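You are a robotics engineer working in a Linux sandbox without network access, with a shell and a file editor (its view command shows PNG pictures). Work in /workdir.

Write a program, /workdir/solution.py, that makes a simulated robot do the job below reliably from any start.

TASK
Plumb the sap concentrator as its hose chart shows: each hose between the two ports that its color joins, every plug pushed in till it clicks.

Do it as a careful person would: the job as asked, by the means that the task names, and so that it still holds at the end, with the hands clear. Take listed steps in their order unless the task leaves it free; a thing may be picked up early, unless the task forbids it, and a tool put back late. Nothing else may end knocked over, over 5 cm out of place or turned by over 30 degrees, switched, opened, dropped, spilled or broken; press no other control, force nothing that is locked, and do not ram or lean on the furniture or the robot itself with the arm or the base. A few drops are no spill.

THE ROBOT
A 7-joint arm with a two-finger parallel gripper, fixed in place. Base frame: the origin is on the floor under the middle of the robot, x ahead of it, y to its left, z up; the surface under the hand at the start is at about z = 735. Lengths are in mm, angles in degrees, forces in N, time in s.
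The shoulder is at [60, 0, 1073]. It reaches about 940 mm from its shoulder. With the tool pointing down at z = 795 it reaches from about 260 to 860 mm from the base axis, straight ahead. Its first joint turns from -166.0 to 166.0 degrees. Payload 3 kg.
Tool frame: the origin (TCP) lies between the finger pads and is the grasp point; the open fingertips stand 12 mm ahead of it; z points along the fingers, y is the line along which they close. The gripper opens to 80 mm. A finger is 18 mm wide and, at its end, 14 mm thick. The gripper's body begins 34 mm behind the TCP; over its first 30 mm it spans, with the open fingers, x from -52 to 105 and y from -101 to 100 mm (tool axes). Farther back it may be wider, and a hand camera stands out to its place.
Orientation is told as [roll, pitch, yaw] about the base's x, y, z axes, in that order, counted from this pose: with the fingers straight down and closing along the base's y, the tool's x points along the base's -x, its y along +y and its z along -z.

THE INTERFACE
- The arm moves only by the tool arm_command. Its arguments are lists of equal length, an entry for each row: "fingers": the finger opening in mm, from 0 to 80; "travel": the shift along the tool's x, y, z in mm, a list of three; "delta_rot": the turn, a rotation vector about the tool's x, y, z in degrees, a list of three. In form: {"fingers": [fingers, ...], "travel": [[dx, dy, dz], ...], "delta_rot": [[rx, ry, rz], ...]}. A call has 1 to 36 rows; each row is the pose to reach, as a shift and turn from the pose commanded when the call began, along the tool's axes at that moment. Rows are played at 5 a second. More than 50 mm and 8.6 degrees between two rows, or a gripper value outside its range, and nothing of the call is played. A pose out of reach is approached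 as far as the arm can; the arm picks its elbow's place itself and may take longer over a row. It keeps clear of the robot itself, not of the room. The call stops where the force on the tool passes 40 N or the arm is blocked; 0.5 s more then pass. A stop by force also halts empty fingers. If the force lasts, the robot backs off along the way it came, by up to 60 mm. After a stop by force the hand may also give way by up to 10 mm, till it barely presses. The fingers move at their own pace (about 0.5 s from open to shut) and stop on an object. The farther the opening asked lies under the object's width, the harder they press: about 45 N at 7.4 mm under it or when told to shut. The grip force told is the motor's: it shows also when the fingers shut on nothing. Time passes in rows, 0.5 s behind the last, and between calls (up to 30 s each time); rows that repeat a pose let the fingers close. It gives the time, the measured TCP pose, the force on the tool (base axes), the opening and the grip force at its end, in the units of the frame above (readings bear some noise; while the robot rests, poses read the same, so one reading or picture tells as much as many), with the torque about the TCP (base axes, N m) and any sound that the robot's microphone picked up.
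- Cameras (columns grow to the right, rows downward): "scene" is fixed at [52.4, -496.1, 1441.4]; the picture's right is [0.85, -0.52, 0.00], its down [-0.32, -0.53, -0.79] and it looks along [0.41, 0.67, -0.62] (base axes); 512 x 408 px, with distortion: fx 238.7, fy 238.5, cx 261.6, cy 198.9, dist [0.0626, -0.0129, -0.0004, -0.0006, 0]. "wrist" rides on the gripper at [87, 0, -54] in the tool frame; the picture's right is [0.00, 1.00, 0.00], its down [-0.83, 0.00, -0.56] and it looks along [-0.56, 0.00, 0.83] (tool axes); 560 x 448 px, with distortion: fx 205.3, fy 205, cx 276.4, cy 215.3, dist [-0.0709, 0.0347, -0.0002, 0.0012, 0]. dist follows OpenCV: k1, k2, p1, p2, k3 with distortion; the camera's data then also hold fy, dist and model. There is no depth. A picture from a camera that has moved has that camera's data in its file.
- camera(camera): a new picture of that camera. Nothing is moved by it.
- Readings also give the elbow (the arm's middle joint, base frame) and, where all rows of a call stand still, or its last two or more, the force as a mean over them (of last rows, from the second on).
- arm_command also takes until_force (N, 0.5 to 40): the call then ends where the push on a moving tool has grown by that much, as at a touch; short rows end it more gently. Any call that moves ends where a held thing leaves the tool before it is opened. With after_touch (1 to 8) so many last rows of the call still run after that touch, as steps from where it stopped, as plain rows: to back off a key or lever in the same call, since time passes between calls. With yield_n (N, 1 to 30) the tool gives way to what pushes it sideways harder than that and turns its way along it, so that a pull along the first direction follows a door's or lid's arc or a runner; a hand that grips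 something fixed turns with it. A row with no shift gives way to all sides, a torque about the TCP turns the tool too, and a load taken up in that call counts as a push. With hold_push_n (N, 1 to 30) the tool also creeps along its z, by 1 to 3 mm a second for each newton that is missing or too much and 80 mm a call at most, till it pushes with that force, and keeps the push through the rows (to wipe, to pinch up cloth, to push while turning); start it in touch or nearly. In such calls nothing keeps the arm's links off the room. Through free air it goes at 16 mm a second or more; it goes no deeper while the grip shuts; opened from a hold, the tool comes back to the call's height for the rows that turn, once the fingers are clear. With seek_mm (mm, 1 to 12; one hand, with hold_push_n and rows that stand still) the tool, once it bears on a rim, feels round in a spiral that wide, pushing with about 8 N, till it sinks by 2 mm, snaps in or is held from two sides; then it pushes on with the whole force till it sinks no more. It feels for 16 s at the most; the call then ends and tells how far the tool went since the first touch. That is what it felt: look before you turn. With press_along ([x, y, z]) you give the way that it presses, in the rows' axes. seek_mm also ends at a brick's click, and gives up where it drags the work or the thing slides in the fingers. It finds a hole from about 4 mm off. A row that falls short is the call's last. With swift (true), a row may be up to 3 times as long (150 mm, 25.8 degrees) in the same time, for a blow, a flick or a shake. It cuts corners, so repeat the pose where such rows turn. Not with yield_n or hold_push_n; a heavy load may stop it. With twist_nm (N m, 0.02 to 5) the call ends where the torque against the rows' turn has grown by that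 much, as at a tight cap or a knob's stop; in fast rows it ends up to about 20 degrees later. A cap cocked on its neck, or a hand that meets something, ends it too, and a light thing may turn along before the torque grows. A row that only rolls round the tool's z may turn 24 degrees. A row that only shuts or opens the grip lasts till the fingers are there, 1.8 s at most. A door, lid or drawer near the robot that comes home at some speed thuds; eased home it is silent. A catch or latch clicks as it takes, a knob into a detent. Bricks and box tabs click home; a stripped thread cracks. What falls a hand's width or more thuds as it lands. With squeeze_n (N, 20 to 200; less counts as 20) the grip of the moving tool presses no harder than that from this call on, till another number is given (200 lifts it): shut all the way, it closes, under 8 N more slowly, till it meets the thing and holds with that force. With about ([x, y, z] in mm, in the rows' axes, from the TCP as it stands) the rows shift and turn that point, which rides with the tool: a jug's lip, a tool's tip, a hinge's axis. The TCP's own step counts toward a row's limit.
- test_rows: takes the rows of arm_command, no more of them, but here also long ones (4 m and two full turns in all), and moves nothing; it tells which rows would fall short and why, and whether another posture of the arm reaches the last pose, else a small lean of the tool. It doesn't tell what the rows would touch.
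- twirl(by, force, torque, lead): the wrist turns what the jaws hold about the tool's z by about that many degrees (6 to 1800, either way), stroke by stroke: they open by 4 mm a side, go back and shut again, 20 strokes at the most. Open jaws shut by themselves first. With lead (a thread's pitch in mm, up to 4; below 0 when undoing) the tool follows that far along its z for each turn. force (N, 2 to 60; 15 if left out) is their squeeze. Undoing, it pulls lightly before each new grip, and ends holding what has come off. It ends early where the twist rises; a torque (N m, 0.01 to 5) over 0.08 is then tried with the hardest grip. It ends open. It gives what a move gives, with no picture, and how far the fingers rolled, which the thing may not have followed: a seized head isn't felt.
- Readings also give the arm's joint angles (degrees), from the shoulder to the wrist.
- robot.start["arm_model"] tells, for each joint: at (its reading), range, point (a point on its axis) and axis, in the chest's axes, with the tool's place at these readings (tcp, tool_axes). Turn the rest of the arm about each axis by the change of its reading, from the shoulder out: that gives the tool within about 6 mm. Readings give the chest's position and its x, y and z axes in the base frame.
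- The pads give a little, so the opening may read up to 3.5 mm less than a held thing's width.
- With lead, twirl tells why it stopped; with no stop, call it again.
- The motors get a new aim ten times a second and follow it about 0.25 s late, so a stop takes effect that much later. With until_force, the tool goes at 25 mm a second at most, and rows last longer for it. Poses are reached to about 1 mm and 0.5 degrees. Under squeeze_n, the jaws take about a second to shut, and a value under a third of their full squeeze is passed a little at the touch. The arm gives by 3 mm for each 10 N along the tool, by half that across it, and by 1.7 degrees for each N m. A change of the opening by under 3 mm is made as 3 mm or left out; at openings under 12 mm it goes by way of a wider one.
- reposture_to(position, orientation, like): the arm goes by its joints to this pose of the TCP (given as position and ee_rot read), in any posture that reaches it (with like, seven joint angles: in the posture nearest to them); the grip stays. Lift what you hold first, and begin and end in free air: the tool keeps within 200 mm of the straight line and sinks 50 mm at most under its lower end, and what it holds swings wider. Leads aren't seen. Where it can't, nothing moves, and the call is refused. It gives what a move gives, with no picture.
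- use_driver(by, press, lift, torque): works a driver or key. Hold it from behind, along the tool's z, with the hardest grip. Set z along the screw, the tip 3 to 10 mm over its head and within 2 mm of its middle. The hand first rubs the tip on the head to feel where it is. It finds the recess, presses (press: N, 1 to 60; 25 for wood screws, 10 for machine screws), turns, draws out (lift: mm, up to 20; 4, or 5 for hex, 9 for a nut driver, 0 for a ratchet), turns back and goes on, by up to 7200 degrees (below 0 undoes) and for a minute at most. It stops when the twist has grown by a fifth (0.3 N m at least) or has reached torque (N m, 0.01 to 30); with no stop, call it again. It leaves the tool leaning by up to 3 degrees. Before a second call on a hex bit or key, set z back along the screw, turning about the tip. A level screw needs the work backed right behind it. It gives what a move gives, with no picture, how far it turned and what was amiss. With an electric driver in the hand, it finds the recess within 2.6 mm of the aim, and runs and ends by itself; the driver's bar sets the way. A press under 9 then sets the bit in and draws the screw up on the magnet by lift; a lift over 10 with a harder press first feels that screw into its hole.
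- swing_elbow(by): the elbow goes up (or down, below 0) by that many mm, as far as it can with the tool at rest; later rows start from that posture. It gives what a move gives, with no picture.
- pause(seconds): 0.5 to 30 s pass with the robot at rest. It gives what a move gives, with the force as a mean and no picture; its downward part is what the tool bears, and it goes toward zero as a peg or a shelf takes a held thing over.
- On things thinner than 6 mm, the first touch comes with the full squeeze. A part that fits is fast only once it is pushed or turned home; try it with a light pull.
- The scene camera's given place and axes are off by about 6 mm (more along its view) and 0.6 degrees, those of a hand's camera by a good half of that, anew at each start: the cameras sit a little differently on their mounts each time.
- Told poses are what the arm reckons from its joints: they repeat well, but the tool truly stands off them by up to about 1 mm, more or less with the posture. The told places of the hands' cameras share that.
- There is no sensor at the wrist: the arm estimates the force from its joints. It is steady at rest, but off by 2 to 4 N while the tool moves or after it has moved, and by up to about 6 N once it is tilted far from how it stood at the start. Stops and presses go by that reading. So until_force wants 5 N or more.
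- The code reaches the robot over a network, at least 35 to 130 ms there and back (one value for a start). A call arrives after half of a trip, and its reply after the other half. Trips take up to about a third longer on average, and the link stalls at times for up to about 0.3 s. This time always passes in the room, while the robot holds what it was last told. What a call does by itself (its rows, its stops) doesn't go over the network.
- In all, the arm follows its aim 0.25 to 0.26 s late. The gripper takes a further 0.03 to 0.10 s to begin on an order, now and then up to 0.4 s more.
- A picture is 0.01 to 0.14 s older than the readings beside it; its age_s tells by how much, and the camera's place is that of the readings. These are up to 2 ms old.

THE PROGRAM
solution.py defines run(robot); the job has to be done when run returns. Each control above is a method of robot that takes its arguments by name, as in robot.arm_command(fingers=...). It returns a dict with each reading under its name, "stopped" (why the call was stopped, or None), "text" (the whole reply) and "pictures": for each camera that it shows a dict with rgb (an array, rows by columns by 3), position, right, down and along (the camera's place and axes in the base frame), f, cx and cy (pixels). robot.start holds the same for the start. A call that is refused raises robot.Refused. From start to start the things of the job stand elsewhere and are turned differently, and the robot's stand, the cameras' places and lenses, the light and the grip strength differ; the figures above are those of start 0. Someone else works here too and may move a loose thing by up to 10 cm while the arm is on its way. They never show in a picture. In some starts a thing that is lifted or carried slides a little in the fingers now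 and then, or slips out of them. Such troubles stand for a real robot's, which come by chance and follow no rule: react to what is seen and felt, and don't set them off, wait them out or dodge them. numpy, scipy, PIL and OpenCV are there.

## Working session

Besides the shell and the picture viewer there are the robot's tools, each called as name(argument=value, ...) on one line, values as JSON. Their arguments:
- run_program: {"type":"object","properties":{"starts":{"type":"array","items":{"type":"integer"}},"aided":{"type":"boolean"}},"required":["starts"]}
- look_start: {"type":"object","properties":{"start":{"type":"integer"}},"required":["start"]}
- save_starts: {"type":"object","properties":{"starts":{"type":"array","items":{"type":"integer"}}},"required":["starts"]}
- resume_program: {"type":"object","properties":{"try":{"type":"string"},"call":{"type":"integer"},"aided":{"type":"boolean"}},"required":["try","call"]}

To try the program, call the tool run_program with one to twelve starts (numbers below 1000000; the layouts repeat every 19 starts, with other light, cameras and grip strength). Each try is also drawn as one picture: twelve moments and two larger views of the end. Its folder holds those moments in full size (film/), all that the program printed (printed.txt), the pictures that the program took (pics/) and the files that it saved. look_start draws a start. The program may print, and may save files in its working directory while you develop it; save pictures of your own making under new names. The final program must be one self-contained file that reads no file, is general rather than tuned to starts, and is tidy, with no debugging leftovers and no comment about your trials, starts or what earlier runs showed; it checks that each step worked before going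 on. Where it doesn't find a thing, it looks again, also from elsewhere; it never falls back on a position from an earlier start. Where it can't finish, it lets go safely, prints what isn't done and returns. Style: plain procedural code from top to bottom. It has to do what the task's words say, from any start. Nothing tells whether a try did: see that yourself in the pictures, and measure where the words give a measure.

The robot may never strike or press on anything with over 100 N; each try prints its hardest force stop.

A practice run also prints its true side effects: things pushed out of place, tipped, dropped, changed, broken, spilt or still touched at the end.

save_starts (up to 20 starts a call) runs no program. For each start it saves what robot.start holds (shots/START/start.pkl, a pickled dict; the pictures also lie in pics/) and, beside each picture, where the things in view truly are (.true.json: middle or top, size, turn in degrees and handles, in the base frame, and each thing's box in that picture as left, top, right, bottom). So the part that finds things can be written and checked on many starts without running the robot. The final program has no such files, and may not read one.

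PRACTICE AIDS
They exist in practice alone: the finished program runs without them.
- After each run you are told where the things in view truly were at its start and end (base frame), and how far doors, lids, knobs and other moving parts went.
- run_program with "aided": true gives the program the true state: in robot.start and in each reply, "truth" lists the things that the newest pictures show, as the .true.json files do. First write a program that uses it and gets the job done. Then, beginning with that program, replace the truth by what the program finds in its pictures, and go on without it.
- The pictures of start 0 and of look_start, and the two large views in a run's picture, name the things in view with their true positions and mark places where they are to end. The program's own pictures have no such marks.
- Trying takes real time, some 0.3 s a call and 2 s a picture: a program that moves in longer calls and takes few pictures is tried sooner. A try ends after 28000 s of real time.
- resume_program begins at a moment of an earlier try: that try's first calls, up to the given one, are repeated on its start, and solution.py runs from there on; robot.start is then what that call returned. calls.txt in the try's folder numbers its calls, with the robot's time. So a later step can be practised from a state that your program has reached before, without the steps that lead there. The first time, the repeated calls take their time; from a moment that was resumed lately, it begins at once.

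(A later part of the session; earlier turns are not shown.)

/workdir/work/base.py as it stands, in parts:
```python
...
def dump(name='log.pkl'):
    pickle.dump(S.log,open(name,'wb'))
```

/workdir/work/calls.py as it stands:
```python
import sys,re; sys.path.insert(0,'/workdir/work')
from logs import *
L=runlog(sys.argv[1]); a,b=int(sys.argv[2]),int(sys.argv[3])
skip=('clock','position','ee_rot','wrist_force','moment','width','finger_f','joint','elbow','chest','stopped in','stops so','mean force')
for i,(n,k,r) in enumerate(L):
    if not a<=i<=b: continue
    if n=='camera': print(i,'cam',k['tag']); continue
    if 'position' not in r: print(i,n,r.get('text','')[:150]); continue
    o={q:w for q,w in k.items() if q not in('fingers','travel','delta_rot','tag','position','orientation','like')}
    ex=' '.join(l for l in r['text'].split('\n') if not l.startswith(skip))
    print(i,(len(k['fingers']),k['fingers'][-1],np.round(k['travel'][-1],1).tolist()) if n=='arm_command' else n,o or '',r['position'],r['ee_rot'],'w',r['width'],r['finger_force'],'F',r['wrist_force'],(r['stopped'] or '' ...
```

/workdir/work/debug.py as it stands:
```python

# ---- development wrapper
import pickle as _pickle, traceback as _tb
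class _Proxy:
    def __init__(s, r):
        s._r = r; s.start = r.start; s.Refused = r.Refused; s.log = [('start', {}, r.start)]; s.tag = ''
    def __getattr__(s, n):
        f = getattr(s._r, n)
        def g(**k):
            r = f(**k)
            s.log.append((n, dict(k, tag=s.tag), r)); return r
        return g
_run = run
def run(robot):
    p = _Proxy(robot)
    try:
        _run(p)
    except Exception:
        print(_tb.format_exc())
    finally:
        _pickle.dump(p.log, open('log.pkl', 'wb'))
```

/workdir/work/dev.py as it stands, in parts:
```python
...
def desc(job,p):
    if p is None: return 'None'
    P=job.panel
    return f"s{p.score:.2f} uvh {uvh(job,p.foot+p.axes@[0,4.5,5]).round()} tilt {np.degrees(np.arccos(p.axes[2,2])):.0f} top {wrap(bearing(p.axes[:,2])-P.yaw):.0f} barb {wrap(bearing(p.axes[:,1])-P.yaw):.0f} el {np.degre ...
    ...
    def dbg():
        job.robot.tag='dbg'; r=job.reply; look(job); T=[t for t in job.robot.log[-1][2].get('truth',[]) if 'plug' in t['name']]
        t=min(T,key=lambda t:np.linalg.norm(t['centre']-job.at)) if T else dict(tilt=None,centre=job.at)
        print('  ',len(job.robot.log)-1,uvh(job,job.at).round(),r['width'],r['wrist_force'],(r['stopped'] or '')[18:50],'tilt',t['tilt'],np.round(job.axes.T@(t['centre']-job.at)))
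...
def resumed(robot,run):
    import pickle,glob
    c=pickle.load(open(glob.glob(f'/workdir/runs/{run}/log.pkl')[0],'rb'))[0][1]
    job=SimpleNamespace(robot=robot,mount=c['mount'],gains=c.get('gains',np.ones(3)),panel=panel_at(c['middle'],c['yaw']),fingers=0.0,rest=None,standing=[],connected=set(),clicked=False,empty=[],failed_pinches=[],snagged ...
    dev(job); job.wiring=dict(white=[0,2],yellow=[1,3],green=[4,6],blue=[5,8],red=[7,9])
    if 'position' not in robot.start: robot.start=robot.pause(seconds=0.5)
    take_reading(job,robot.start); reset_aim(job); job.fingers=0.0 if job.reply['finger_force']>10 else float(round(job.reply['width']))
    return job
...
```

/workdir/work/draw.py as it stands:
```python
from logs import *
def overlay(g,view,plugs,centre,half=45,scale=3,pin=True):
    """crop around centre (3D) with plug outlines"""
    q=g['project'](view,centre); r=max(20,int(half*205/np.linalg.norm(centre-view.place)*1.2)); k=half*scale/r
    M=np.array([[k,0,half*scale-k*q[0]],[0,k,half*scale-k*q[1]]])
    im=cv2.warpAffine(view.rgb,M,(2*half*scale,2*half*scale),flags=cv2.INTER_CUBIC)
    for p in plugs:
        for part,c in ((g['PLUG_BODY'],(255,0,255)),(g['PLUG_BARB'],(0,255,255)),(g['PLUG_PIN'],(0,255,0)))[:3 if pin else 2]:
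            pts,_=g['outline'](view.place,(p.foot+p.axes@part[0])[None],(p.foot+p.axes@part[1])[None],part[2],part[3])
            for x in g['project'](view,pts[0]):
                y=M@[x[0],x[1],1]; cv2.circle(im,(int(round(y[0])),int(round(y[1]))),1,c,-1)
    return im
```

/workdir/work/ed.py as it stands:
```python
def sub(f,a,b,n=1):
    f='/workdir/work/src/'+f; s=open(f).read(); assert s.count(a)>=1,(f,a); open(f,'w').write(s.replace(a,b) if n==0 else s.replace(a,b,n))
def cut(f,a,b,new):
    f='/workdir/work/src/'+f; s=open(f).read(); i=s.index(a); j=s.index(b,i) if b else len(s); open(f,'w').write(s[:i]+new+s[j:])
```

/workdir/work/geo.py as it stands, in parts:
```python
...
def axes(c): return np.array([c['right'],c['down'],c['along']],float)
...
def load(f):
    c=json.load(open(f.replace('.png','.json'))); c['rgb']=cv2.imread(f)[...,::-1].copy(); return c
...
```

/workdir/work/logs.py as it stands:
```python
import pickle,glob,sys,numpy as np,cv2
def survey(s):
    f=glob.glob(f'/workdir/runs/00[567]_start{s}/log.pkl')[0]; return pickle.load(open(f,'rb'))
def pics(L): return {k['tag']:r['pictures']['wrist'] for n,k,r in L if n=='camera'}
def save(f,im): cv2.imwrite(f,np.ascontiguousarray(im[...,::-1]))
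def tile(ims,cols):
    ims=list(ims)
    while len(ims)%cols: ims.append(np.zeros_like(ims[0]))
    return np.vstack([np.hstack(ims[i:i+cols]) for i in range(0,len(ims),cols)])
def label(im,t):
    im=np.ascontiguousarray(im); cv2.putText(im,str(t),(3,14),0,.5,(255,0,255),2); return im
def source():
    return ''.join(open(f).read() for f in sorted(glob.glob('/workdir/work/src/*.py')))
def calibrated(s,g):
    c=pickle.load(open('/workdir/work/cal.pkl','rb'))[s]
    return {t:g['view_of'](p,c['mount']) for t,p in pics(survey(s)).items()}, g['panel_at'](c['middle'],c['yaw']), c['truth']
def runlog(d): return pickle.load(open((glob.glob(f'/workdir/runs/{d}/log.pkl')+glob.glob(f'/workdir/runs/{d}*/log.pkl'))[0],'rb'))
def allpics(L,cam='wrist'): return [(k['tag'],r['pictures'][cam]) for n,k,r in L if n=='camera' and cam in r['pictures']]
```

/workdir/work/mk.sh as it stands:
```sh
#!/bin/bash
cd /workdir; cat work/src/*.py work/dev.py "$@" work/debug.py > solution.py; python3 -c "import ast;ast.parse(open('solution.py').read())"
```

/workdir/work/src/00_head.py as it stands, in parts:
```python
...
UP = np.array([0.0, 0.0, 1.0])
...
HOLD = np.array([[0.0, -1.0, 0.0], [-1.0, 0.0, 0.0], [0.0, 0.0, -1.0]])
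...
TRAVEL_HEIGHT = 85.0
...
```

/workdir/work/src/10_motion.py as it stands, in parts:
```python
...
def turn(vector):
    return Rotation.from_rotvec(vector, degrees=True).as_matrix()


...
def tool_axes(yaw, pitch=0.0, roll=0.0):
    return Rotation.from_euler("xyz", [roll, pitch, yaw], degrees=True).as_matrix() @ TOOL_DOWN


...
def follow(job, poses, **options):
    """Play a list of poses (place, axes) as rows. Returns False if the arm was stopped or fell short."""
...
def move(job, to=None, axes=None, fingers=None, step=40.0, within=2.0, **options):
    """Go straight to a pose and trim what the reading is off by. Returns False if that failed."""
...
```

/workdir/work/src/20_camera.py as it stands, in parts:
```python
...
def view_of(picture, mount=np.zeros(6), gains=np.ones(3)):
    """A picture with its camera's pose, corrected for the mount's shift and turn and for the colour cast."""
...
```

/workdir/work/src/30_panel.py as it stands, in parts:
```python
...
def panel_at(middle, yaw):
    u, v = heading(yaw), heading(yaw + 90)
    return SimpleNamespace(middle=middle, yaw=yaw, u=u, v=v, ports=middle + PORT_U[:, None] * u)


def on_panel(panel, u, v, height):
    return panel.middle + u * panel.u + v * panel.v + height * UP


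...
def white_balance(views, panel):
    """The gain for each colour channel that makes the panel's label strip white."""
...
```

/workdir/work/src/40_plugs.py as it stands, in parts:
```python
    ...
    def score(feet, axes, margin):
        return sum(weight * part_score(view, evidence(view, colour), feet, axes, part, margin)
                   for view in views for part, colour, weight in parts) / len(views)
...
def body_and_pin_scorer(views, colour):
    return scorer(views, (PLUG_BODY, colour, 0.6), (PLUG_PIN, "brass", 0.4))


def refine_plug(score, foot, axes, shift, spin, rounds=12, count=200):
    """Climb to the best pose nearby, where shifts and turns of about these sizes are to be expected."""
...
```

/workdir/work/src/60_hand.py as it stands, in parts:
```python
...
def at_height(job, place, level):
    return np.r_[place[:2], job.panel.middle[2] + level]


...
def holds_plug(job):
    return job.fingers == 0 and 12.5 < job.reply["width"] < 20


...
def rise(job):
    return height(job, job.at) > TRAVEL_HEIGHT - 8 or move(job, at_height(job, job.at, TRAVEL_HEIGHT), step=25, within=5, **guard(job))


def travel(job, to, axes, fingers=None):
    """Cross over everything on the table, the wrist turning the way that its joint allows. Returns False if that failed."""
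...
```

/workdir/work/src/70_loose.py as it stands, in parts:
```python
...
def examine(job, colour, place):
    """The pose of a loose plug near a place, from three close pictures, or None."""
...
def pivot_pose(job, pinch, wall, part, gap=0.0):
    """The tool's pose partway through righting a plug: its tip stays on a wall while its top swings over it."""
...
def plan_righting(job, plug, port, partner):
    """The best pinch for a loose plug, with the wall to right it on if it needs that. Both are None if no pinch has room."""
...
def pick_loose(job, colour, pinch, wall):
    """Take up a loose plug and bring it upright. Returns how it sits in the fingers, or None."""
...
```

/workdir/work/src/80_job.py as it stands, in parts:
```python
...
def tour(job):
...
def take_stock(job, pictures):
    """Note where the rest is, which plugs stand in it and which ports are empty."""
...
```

View /workdir/work/g.png

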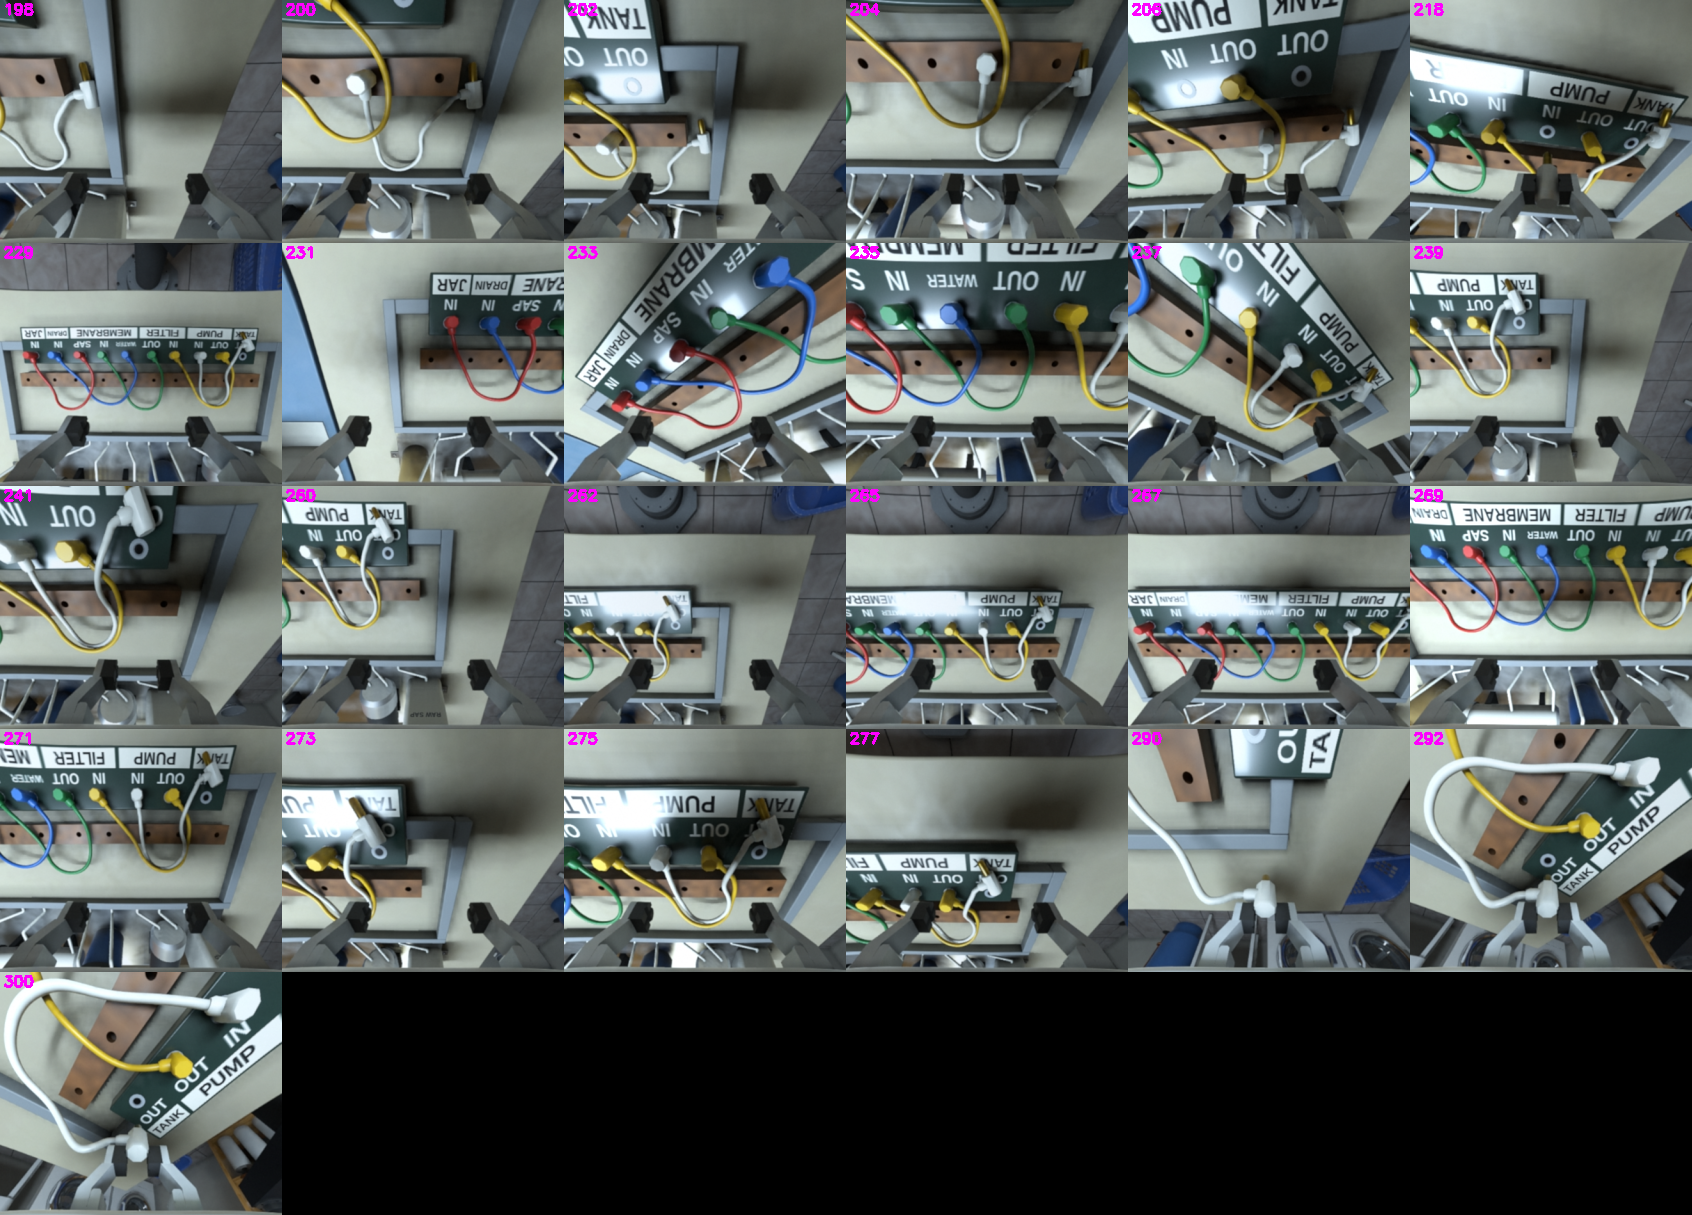

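```bash
cd /workdir; for d in runs/019_* runs/02[018]_*; do grep -h -A3 " plan .*wall (" $d/notes.txt | sed -E 's/ t=[0-9.]+ uvh=\[[^]]*\]//; s/F=.*//' | grep -v "^--" | grep -v stock | sed "s/^/$(basename $d | sed s/_start/_/) /" | cut -c1-100; done | grep -v "loose\|above"
```

```text
019_1 32 plan 172 pinch 76 slant 78 [4. 0. 8.] 24.0 wall (-369, 80, 0) w=79.9 
019_1 48 upright 0.50 [0.38 0.46 0.43 0.56 0.45 0.36] w=15.8 
019_1 50 held s0.49 [ 0.4 -0.3 -0. ] p1 true [-5.  2. -0.] t15 w=15.8 
019_1 55 port 0 True d20.2 w=15.6 
019_4 87 plan 132 pinch 77 slant 59 [4.   0.   6.75] 24.0 wall (-369, 80, 0) w=79.9 
019_4 102 upright 0.56 [0.42 0.49 0.4  0.51 0.46 0.36] w=15.7 
019_4 104 held s0.51 [-2.8  0.1 -0. ] p3 true [-4. -0.  2.] t6 w=15.7 
019_4 109 port 0 True d19.1 w=15.7 
019_4 189 plan 105 pinch 55 slant -53 [-4.   0.   5.5] 24.0 wall (-210, -68, 90) w=79.9 
019_4 206 upright 0.75 [0.5  0.23 0.37 0.32 0.35 0.25] w=15.7 
019_4 208 held s0.81 [10.1  0.4 -0.1] p-6 true [5. 0. 4.] t11 w=15.7 
019_4 216 port 2 True d19.1 w=15.7 
020_14 86 plan 160 pinch 78 slant 76 [4. 0. 8.] 24.0 wall (-369, 50, 0) w=80.0 
020_14 100 upright 0.52 [0.43 0.46 0.42 0.49 0.42 0.4 ] w=15.7 
020_14 102 held s0.48 [ 4.1 -0.1 -0. ] p4 true [-1. -0.  1.] t1 w=15.7 
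020_14 107 port 0 True d18.3 w=15.7 
020_2 87 plan 166 pinch 64 slant -75 [-4.   0.   5.5] 24.0 wall (240, -68, 90) w=80.0 
020_2 101 upright 0.51 [0.22 0.22 0.2  0.3  0.23 0.09] w=15.6 
020_2 103 held s0.41 [ 3.4 -0.1 -0. ] p-1 true [1. 1. 1.] t2 w=15.6 
020_2 106 port 9 True d19.2 w=15.6 
020_4 87 plan 123 pinch 53 slant 50 [4.  0.  5.5] 24.0 wall (-369, 20, 0) w=79.9 
020_4 102 upright 0.64 [0.47 0.47 0.44 0.49 0.43 0.39] w=15.7 
020_4 104 held s0.64 [ 0.8  0.  -0. ] p1 true [-1.  0.  3.] t2 w=15.7 
020_4 108 port 0 True d17.9 w=15.7 
020_5 89 plan 163 pinch 66 slant -78 [-4.  0.  8.] 24.0 wall (270, -68, 90) w=79.5 
020_5 106 upright 0.33 [0.15 0.25 0.13 0.26 0.16 0.07] w=15.8 
020_5 108 held s0.38 [ 4.9  1.2 -0. ] p1 true [4. 0. 1.] t1 w=15.8 
020_5 113 port 9 True d18.9 w=15.8 
021_33 88 plan 156 pinch 70 slant 75 [4. 0. 8.] 24.0 wall (-369, 50, 0) w=79.6 
021_33 100 upright 0.55 [0.43 0.44 0.35 0.5  0.43 0.35] w=15.7 
021_33 102 held s0.49 [ 0.9 -0.7 -0. ] p1 true [-2.  0.  1.] t4 w=15.7 
021_33 110 port 0 True d22.4 w=15.9 
021_39 36 plan 165 pinch 83 slant 79 [4. 0. 8.] 24.0 wall (-369, -10, 0) w=80.0 
021_39 49 upright 0.18 [0.17 0.28 0.19 0.34 0.21 0.2 ] w=16.8 
021_39 86 plan 89 pinch 46 slant -37 [0. 0. 0.] 21.0 wall (-210, -68, 90) w=80.0 
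021_39 91 pinch failed w=0.0 
021_39 125 plan 143 pinch 70 slant 69 [4.   0.   6.75] 24.0 wall (-369, 20, 0) w=80.0 
021_39 129 pinch failed w=31.5 
021_39 163 plan 147 pinch 82 slant 97 [4.  0.  5.5] 24.0 wall (-369, -10, 0) w=79.9 
021_39 177 upright 0.17 [0.21 0.2  0.26 0.19 0.19 0.25] w=0.0 
021_40 280 plan 107 pinch 69 slant -78 [-4.  0.  8.] 24.0 wall (210, -68, 90) w=80.0 
021_40 296 upright 0.41 [0.23 0.32 0.16 0.24 0.19 0.1 ] w=15.7 
021_40 298 held s0.44 [ 3.1 -0.6 -0. ] p-0 true [1. 0. 1.] t1 w=15.7 
021_40 304 port 9 True d19.6 w=15.7 
021_42 90 plan 121 pinch 51 slant 51 [4.  0.  5.5] 24.0 wall (-369, 20, 0) w=79.8 
021_42 102 upright 0.43 [0.42 0.45 0.42 0.45 0.43 0.43] w=15.6 
021_42 104 held s0.58 [ 3.8 -0.5 -0. ] p5 true [-0.  0.  2.] t2 w=15.6 
021_42 111 port 0 True d17.5 w=15.6 
021_43 367 plan 116 pinch 68 slant -78 [-4.  0.  8.] 24.0 wall (270, -68, 90) w=79.9 
021_43 379 upright 0.45 [0.32 0.3  0.24 0.16 0.35 0.16] w=15.6 
021_43 381 held s0.45 [ 3.   0.6 -0. ] p1 true [-0. -0.  2.] t1 w=15.6 
021_43 385 port 7 True d18.3 w=15.6 
028_33 277 plan 186 pinch 66 slant 77 [4.  0.  5.5] 24.0 wall (-369, 50, 0) w=80.0 
028_33 290 upright 0.47 [0.37 0.36 0.36 0.39 0.37 0.32] w=15.7 
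028_33 292 held s0.42 [ 0.   0.8 -0. ] p2 true [ 5. -7.  2.] t1 w=15.7 
028_33 296 port 0 True d19.9 w=15.9 
028_37 197 plan 150 pinch 63 slant -74 [-4.    0.    6.75] 24.0 wall (369, 110, 180) w=79.9 
028_37 212 upright 0.62 [0.41 0.24 0.3  0.27 0.38 0.35] w=15.8 
028_37 214 held s0.59 [ 1.1 -0.4 -0. ] p4 true [-0. -0. -1.] t1 w=15.8 
028_37 220 port 9 True d20.5 w=15.8 
028_39 202 plan 174 pinch 77 slant 78 [4.   0.   6.75] 24.0 wall (-369, 80, 0) w=80.0 
028_39 207 pinch failed w=0.0 
028_39 266 plan 224 pinch 88 slant 85 [4. 0. 8.] 24.0 wall (-369, 80, 0) w=79.6 
028_39 280 upright 0.34 [0.29 0.33 0.31 0.36 0.35 0.31] w=15.4 
028_39 282 held s0.39 [ 3.3  0.  -0. ] p2 true [-2. -0.  4.] t15 w=15.4 
028_39 291 port 0 False d37.0 w=15.7 
028_42 277 plan 183 pinch 64 slant 73 [4.  0.  5.5] 24.0 wall (-369, -10, 0) w=80.2 
028_42 290 upright 0.36 [0.33 0.33 0.34 0.39 0.35 0.3 ] w=15.6 
028_42 292 held s0.35 [ 3.2 -0.5 -0. ] p1 true [-2. -0.  4.] t9 w=15.6 
028_42 298 missed w=15.6 
028_42 344 plan 123 pinch 50 slant 46 [4.  0.  5.5] 24.0 wall (-120, -68, 90) w=80.2 
028_42 356 upright 0.44 [0.75 0.37 0.78 0.41 0.71 0.17] w=15.6 
028_42 613 plan 183 pinch 71 slant -83 [-4.   0.   5.5] 24.0 wall (-210, -68, 90) w=80.2 
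028_42 618 pinch failed w=30.8 
028_42 652 plan 189 pinch 68 slant 81 [4. 0. 8.] 24.0 wall (-270, -68, 90) w=79.8 
028_42 658 pinch failed w=30.8 
```

```bash
cd /workdir; cat > work/mkheld.py <<'E'
import sys,os,re; sys.path.insert(0,'/workdir/work')
from draw import *
exec(source()); out=[]
for d in sorted(glob.glob('/workdir/runs/0[1-9]*_start*')):
    run=os.path.basename(d)
    if int(run[:3])<16 or not os.path.exists(d+'/notes.txt') or not os.path.exists(d+'/log.pkl'): continue
    N=open(d+'/notes.txt').read().split('\n')
    if not re.match(r'1\d stock',N[0]): continue
    L=pickle.load(open(d+'/log.pkl','rb')); c=L[0][1]
    Pn=panel_at(c['middle'],c['yaw']); n0=int(N[0].split()[0])
    cams=[i for i,(n,k,r) in enumerate(L) if n=='camera']; pic=lambda i: L[i][2]['pictures']['wrist']
    gains=white_balance([view_of(pic(i),c['mount']) for i in [i for i in cams if i<=n0][-6:]],Pn); kind=None
    for line in N:
        m=re.match(r'\d+ (pick|loose) (white|yellow|green|blue|red)',line)
        if m: colour=m[2]; kind='deep'; pv=np.zeros(3); along=21
        m=re.match(r'\d+ plan .* slant (\S+) \[(.*)\] (\S+) wall',line)
        if m: kind='pinch'; pv=np.array(m[2].split(),float); along=float(m[3])
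        m=re.match(r'(\d+) (held|upright)',line)
        if not m: continue
        i=int(m[1]); r=L[i-1][2]; at=np.array(r['position']); ax=tool_axes(*r['ee_rot'][::-1])
        T=[t for t in L[i][2].get('truth',[]) if t['name']==colour+' hose plug']
        if not T or r['width']<12: continue
        t=min(T,key=lambda t:np.linalg.norm(t['centre']-at))
        if np.linalg.norm(t['centre']-at)>45: continue
        out.append(dict(run=run,i=i,colour=colour,kind=kind,what=m[2],pic=pic(i),mount=c['mount'],gains=gains,at=at,axes=ax,truth=t,foot=pv+along*UP,width=r['width']))
pickle.dump(out,open('/workdir/work/held.pkl','wb')); print(len(out))
E
python3 work/mkheld.py
cat > work/b9.py <<'E'
import sys,os,re; sys.path.insert(0,'/workdir/work')
from draw import *
exec(source()); g=globals(); ims=[]
for p in pickle.load(open('/workdir/work/held.pkl','rb')):
    if p['kind']!='pinch' or abs(p['foot'][0])<1: continue
    v=view_of(p['pic'],p['mount'],p['gains']); t=p['truth']; score=body_and_pin_scorer([v],p['colour'])
    sc=lambda feet,axes,m: score(p['at']+feet@p['axes'].T,p['axes']@axes,m)
    fits=[refine_plug(sc,p['foot']+[24*np.sin(np.radians(s)),0,24*np.cos(np.radians(s))-24],turn([0,s,0])@HOLD.T,(4,1.5,0),(1.5,8,0)) for s in (-40,-20,0,20,40,65)]
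    f=max(fits,key=lambda f:f.score); pitch=np.degrees(np.arctan2(-f.axes[0,2],-f.axes[2,2]))
    tc=p['axes'].T@(t['centre']-p['at']); c=f.foot+5*f.axes[:,2]
    print(p['run'],p['i'],p['colour'],p['what'],f"s{f.score:.2f} pitch {pitch:.0f} true {t['tilt']}",'dx,dz',(c-tc)[[0,2]].round(),np.round([x.score for x in fits],2))
    if p['what']=='upright':
        q=SimpleNamespace(foot=p['at']+p['axes']@f.foot,axes=p['axes']@f.axes)
        ims.append(label(overlay(g,v,[q],p['at']+p['axes']@[0,0,25],30,4),f"{p['run'][1:3]}_{p['run'][9:]} {pitch:.0f} t{t['tilt']}"))
save('/workdir/work/g.png',tile(ims,7))
E
python3 work/b9.py
```

```text
251
019_start1 48 white upright s0.53 pitch -28 true 15 dx,dz [ 7. -4.] [0.53 0.53 0.53 0.42 0.41 0.44]
019_start1 50 white held s0.54 pitch -28 true 15 dx,dz [ 8. -4.] [0.54 0.54 0.52 0.45 0.44 0.45]
019_start4 102 white upright s0.51 pitch -9 true 3 dx,dz [ 1. -2.] [0.4  0.5  0.51 0.42 0.41 0.39]
019_start4 104 white held s0.48 pitch -13 true 6 dx,dz [ 1. -3.] [0.39 0.48 0.48 0.46 0.46 0.45]
019_start4 206 white upright s0.64 pitch 0 true 12 dx,dz [11. -4.] [0.22 0.64 0.64 0.64 0.47 0.43]
019_start4 208 white held s0.72 pitch 9 true 11 dx,dz [ 9. -4.] [0.41 0.42 0.72 0.72 0.72 0.54]
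020_start14 100 white upright s0.50 pitch -12 true 1 dx,dz [-1. -1.] [0.39 0.5  0.5  0.36 0.39 0.37]
020_start14 102 white held s0.42 pitch 53 true 1 dx,dz [12. -7.] [0.38 0.37 0.41 0.4  0.42 0.39]
020_start2 101 red upright s0.44 pitch 1 true 2 dx,dz [ 4. -3.] [0.14 0.44 0.42 0.44 0.25 0.18]
020_start2 103 red held s0.34 pitch -10 true 2 dx,dz [ 7. -2.] [0.23 0.34 0.34 0.34 0.18 0.3 ]
020_start4 102 white upright s0.59 pitch -11 true 2 dx,dz [ 4. -2.] [0.38 0.58 0.59 0.59 0.45 0.44]
020_start4 104 white held s0.61 pitch -9 true 2 dx,dz [ 4. -3.] [0.38 0.6  0.61 0.6  0.45 0.42]
020_start5 106 red upright s0.31 pitch -4 true 1 dx,dz [ 1. -1.] [0.15 0.16 0.31 0.31 0.21 0.15]
020_start5 108 red held s0.37 pitch -1 true 1 dx,dz [ 2. -2.] [0.31 0.25 0.36 0.37 0.2  0.2 ]
021_start33 100 white upright s0.49 pitch -10 true 4 dx,dz [-3. -2.] [0.37 0.48 0.49 0.38 0.4  0.34]
021_start33 102 white held s0.44 pitch -7 true 4 dx,dz [ 2. -1.] [0.35 0.35 0.44 0.36 0.39 0.4 ]
021_start39 49 white upright s0.28 pitch -42 true 99 dx,dz [-33.  18.] [0.28 0.25 0.24 0.2  0.21 0.2 ]
021_start40 296 red upright s0.41 pitch -14 true 1 dx,dz [ 3. -1.] [0.27 0.39 0.41 0.37 0.23 0.34]
021_start40 298 red held s0.37 pitch -18 true 1 dx,dz [ 3. -1.] [0.25 0.36 0.37 0.35 0.19 0.16]
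021_start42 102 white upright s0.51 pitch -11 true 2 dx,dz [ 4. -3.] [0.38 0.5  0.51 0.41 0.42 0.42]
021_start42 104 white held s0.59 pitch -7 true 2 dx,dz [ 5. -2.] [0.37 0.58 0.59 0.58 0.44 0.47]
021_start43 379 red upright s0.42 pitch -4 true 6 dx,dz [ 5. -3.] [0.25 0.42 0.4  0.4  0.29 0.34]
021_start43 381 red held s0.37 pitch -15 true 1 dx,dz [ 3. -3.] [0.26 0.36 0.37 0.34 0.21 0.26]
028_start33 290 white upright s0.49 pitch -8 true 1 dx,dz [-1. -3.] [0.37 0.47 0.49 0.47 0.37 0.36]
028_start33 292 white held s0.42 pitch -2 true 1 dx,dz [-1. -2.] [0.31 0.42 0.42 0.39 0.34 0.34]
028_start37 212 red upright s0.64 pitch -4 true 1 dx,dz [1. 0.] [0.38 0.6  0.64 0.61 0.42 0.44]
028_start37 214 red held s0.58 pitch -6 true 1 dx,dz [1. 1.] [0.2  0.55 0.58 0.56 0.38 0.34]
028_start39 280 white upright s0.35 pitch 21 true 15 dx,dz [ 7. -6.] [0.34 0.33 0.34 0.35 0.33 0.34]
028_start39 282 white held s0.42 pitch -34 true 15 dx,dz [-13.  -8.] [0.42 0.41 0.41 0.4  0.39 0.41]
028_start42 290 white upright s0.44 pitch -24 true 9 dx,dz [ 6. -5.] [0.36 0.44 0.43 0.37 0.35 0.37]
028_start42 292 white held s0.49 pitch -25 true 9 dx,dz [ 6. -5.] [0.42 0.49 0.46 0.4  0.38 0.4 ]
028_start42 300 white held s0.50 pitch -28 true 20 dx,dz [ 7. -5.] [0.45 0.5  0.5  0.41 0.41 0.42]
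028_start42 356 white upright s0.78 pitch 73 true 65 dx,dz [ 5. -5.] [0.41 0.36 0.46 0.73 0.78 0.78]
```

View /workdir/work/g.png

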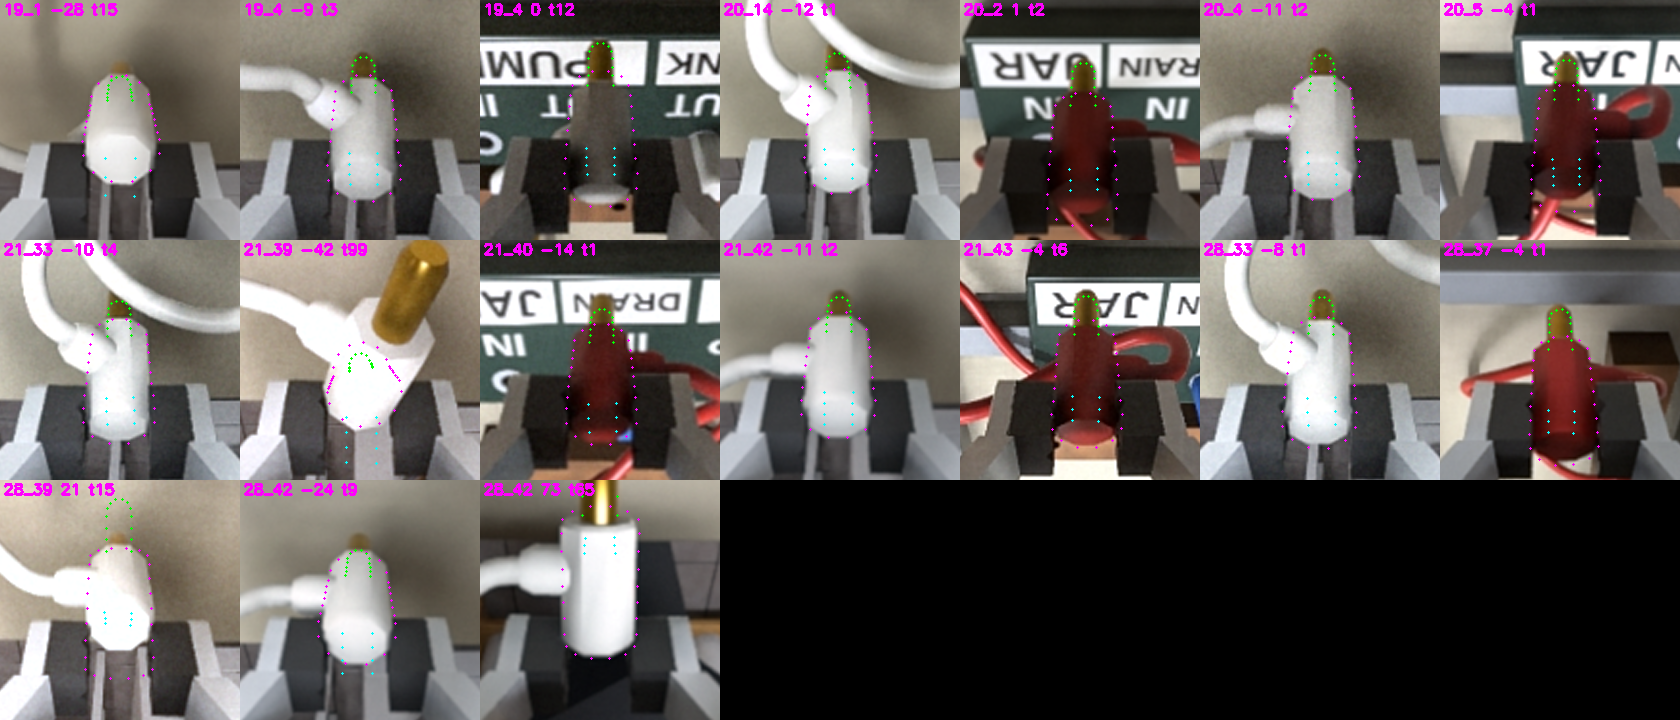

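```bash
cd /workdir
python3 work/calls.py 028_start42 277 300 | cut -c1-200; cat > work/e12.py <<'E'

def pivot_upright(job, pinch, wall):
    job.dbg(); rise(job); job.dbg()
    place, axes = pivot_pose(job, pinch, wall, 0.0, gap=10)
    if travel(job, at_height(job, place, TRAVEL_HEIGHT), axes) and holds_plug(job) and not job.dbg() and move(job, place, step=15, within=1, until_force=12):
        job.dbg()
        parts=np.r_[np.linspace(0, 1, 24), 1]
        for k in range(0,25,3):
            follow(job, [pivot_pose(job, pinch, wall, part) for part in parts[k:k+3]], until_force=25); job.dbg()
        move(job, *pivot_pose(job, pinch, wall, 1.0, gap=10)); job.dbg()
    rise(job)

def run(robot):
    job = resumed(robot,'028_start42'); job.connected=set(range(1,10))
    take_stock(job, tour(job))
    plug=examine(job,'white',on_panel(job.panel,-255,-36,11)); print(desc(job,plug)); job.dbg()
    pinch,wall=plan_righting(job,plug,job.panel.ports[0],job.panel.ports[2])
    print(pinch.axes.round(2), pinch.barb.round(2))
    pick_loose(job,'white',pinch,wall)
E
work/mk.sh work/e12.py
```

```text
277 cam pick failed
278 (5, 31.0, [-39.8, 18.5, 0.0])  [223.9, 521.3, 846.1] [-13.8, 0.1, 66.0] w 30.8 0.1 F [-0.1, 2.6, 0.1]  
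279 (3, 31.0, [-4.8, 16.2, 28.0]) {'until_force': 15} [217.8, 529.5, 814.7] [-13.7, 0.1, 66.0] w 30.8 0.0 F [-1.1, 3.7, -0.9]  
280 (2, 31.0, [-0.2, -1.2, 0.2]) {'until_force': 15} [219.1, 529.0, 815.0] [-14.2, 0.1, 66.0] w 30.8 0.1 F [-1.1, 2.9, 0.1]  
281 (4, 31.0, [-0.0, 0.0, 35.0]) {'until_force': 9} [227.2, 525.6, 781.2] [-14.2, 0.1, 66.0] w 30.8 0.1 F [0.8, 2.6, 1.0]  
282 (2, 31.0, [4.8, -0.5, 0.1]) {'until_force': 9} [226.1, 520.8, 781.4] [-14.2, 0.1, 66.0] w 30.8 0.0 F [1.1, 3.8, 0.1]  
283 (4, 0.0, [0.0, 0.0, 0.0])  [226.1, 520.8, 781.4] [-14.2, 0.1, 66.0] w 16.0 43.8 F [1.4, 3.8, 0.1]  
284 (4, 0.0, [0.0, -16.6, -62.9]) {'until_force': 18} [225.9, 520.7, 846.5] [-14.2, 0.1, 66.0] w 16.0 44.4 F [0.4, 4.3, 0.5]  
285 (11, 0.0, [-60.2, 130.4, -32.5]) {'until_force': 18} [128.5, 629.9, 845.8] [-0.2, -20.0, 135.1] w 15.6 43.7 F [0.9, 1.9, 1.8]  
286 (6, 0.0, [22.9, 0.0, 63.1]) {'until_force': 12} [127.6, 630.4, 778.1] [-0.3, -20.0, 135.1] w 15.6 44.1 F [-0.5, 1.2, 1.5]  
287 (25, 0.0, [34.5, -0.0, -28.3]) {'until_force': 25} [156.1, 601.8, 794.3] [-0.2, -0.1, 135.1] w 15.6 44.3 F [-2.3, 6.2, -0.2]  
288 (2, 0.0, [-10.0, 0.0, 0.0])  [150.7, 607.8, 793.1] [-0.2, 0.4, 135.0] w 15.6 43.9 F [0.6, 2.2, 0.0]  
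289 (4, 0.0, [0.1, -0.2, -52.3]) {'until_force': 18} [150.3, 607.3, 845.5] [-0.1, 0.4, 134.9] w 15.6 43.7 F [0.5, 0.5, -0.5]  
290 cam plan 183 pinch 64 sl
291 (7, 0.0, [121.5, -9.8, 0.0]) {'until_force': 18} [242.8, 528.7, 846.4] [0.1, 0.4, 172.7] w 15.6 43.5 F [-0.9, 2.4, 2.4]  
292 cam upright 0.36 [0.33 0
293 (2, 0.0, [-6.9, 0.5, 15.5])  [236.5, 529.0, 830.7] [0.2, 0.4, 173.1] w 15.6 44.1 F [0.1, 1.6, 1.8]  
294 (2, 0.0, [0.0, -0.1, 0.3])  [236.5, 528.8, 830.6] [0.0, 0.0, 173.1] w 15.6 44.1 F [0.4, 1.9, 0.6]  
295 (3, 0.0, [0.0, 0.0, 17.0]) {'until_force': 7} [236.3, 529.2, 814.6] [0.0, 0.0, 173.1] w 15.6 43.8 F [0.2, 1.1, 5.1]  
296 (2, 0.0, [0.2, 0.1, 1.2]) {'until_force': 7} [236.2, 529.1, 814.6] [-0.3, 0.2, 172.6] w 15.6 44.0 F [0.3, 0.9, 7.7]  
297 (2, 0.0, [0.3, -0.0, 1.2]) {'until_force': 7} [236.8, 529.5, 814.8] [0.0, -0.4, 173.1] w 15.6 44.0 F [-0.6, -0.2, 11.8]  
298 (2, 0.0, [0.0, 0.0, 0.0]) {'hold_push_n': 30, 'seek_mm': 4} [237.2, 528.9, 812.7] [-0.3, -0.6, 172.5] w 15.6 44.1 F [-2.1, 2.8, 7.6]  the tool went since the first touch: [0.4, -0.5, -2.0]
299 (3, 0.0, [-0.3, -0.2, -33.2]) {'until_force': 18} [238.1, 528.2, 842.6] [0.0, -0.2, 173.3] w 15.6 43.6 F [0.0, 1.0, 0.3]  
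300 cam missed
```

resume_program(try="028_start42", call=276, aided=true)

```text
start 42: the program ran to its end; ended at 510 s after 58 calls; force stops 1, the hardest at 40 N; side effects: sap white hose a is still touched; picture: runs/029_start42/film.png
truly, at the start (base frame, mm): white hose middle [353.0, 623.0, 751.0]; white hose plug middle [244.0, 630.0, 745.0], turned -160.0 degrees; white hose plug middle [320.0, 545.0, 766.0], turned -50.0 degrees; yellow hose middle [443.0, 539.0, 751.0]; yellow hose plug middle [359.0, 506.0, 766.0], turned -45.0 degrees; yellow hose plug middle [410.0, 455.0, 766.0], turned -45.0 degrees; green hose middle [533.0, 448.0, 751.0]; green hose plug middle [450.0, 415.0, 766.0], turned -45.0 degrees; green hose plug middle [501.0, 365.0, 766.0], turned -45.0 degrees; blue hose middle [624.0, 358.0, 751.0]; blue hose plug middle [540.0, 325.0, 766.0], turned -45.0 degrees; blue hose plug middle [591.0, 274.0, 766.0], turned -45.0 degrees; red hose middle [714.0, 267.0, 751.0]; red hose plug middle [631.0, 234.0, 766.0], turned -45.0 degrees; red hose plug middle [682.0, 184.0, 766.0], turned -45.0 degrees; hose rest middle [472.0, 387.0, 748.0], turned -45.0 degrees
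truly, at the end (base frame, mm): white hose middle [275.0, 581.0, 794.0]; white hose plug middle [155.0, 608.0, 819.0], turned -46.0 degrees; yellow hose middle [351.0, 525.0, 771.0]; yellow hose plug middle [286.0, 489.0, 766.0], turned 3.0 degrees; yellow hose plug middle [369.0, 407.0, 766.0], turned -7.0 degrees; green hose middle [480.0, 403.0, 769.0]; green hose plug middle [407.0, 369.0, 766.0], turned -8.0 degrees; green hose plug middle [489.0, 287.0, 766.0], turned -7.0 degrees; blue hose middle [540.0, 335.0, 771.0]; blue hose plug middle [451.0, 325.0, 766.0], turned -6.0 degrees; blue hose plug middle [571.0, 205.0, 766.0], turned -7.0 degrees; red hose middle [610.0, 276.0, 774.0]; red hose plug middle [527.0, 249.0, 766.0], turned -7.0 degrees; red hose plug middle [616.0, 162.0, 766.0], turned -31.0 degrees; hose rest middle [470.0, 389.0, 748.0], turned -45.0 degrees
s0.62 uvh [-255.  -36.   10.] tilt 76 top 118 barb 24 el 16
   20 [-255.  -42.   85.] 80.2 [0.1, 3.3, 1.1]  tilt 77 [-5.  0. 74.]
20 plan 186 pinch 68 slant 64 [4.  0.  5.5] 24.0 wall (-369, -10, 0) 
[[-0.4  -0.92  0.03]
 [-0.89  0.38 -0.24]
 [ 0.21 -0.12 -0.97]] [ 0. -1. -0.]
   28 [-270.  -18.   18.] 16.0 [0.8, 2.9, 1.6]  tilt 79 [26. -5. 14.]
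   30 [-269.  -19.   85.] 16.0 [0.3, 2.7, 1.9]  tilt 79 [26. -6. 14.]
   32 [-415.  -11.   86.] 15.6 [2.4, 0.2, 0.9]  tilt 53 [26. -5. 14.]
   36 [-417.  -10.   20.] 15.6 [2.3, 2.6, 2.2]  tilt 53 [26. -5. 15.]
   38 [-407.  -10.   24.] 15.6 [-2.8, 8.2, 0.2]  tilt 37 [23. -4. 20.]
   40 [-400.  -10.   28.] 15.6 [-2.7, 6.9, -0.7]  tilt 27 [21. -4. 22.]
   42 [-394.  -10.   31.] 15.6 [-1.2, 7.7, 1.1]  tilt 19 [18. -5. 23.]
   44 [-388.  -10.   34.] 15.6 [-3.2, 7.5, 1.3]  tilt 10 [15. -5. 26.]
   46 [-381.  -11.   34.] 15.6 [-2.7, 6.9, 1.8]  tilt 1 [11. -4. 27.]
   48 [-377.  -11.   34.] 15.6 [-2.7, 8.8, 0.2]  tilt 8 [ 6. -4. 28.]
   50 [-378.  -11.   34.] 15.6 [-3.4, 8.0, 1.3]  tilt 7 [ 5. -4. 28.]
   52 [-378.  -11.   34.] 15.6 [-3.5, 7.1, 1.0]  tilt 7 [ 4. -4. 28.]
   54 [-378.  -11.   34.] 15.6 [-3.4, 7.5, 0.5]  tilt 7 [ 4. -4. 28.]
   56 [-385.  -10.   33.] 15.6 [0.3, 3.0, 0.8]  tilt 6 [ 4. -4. 28.]
```

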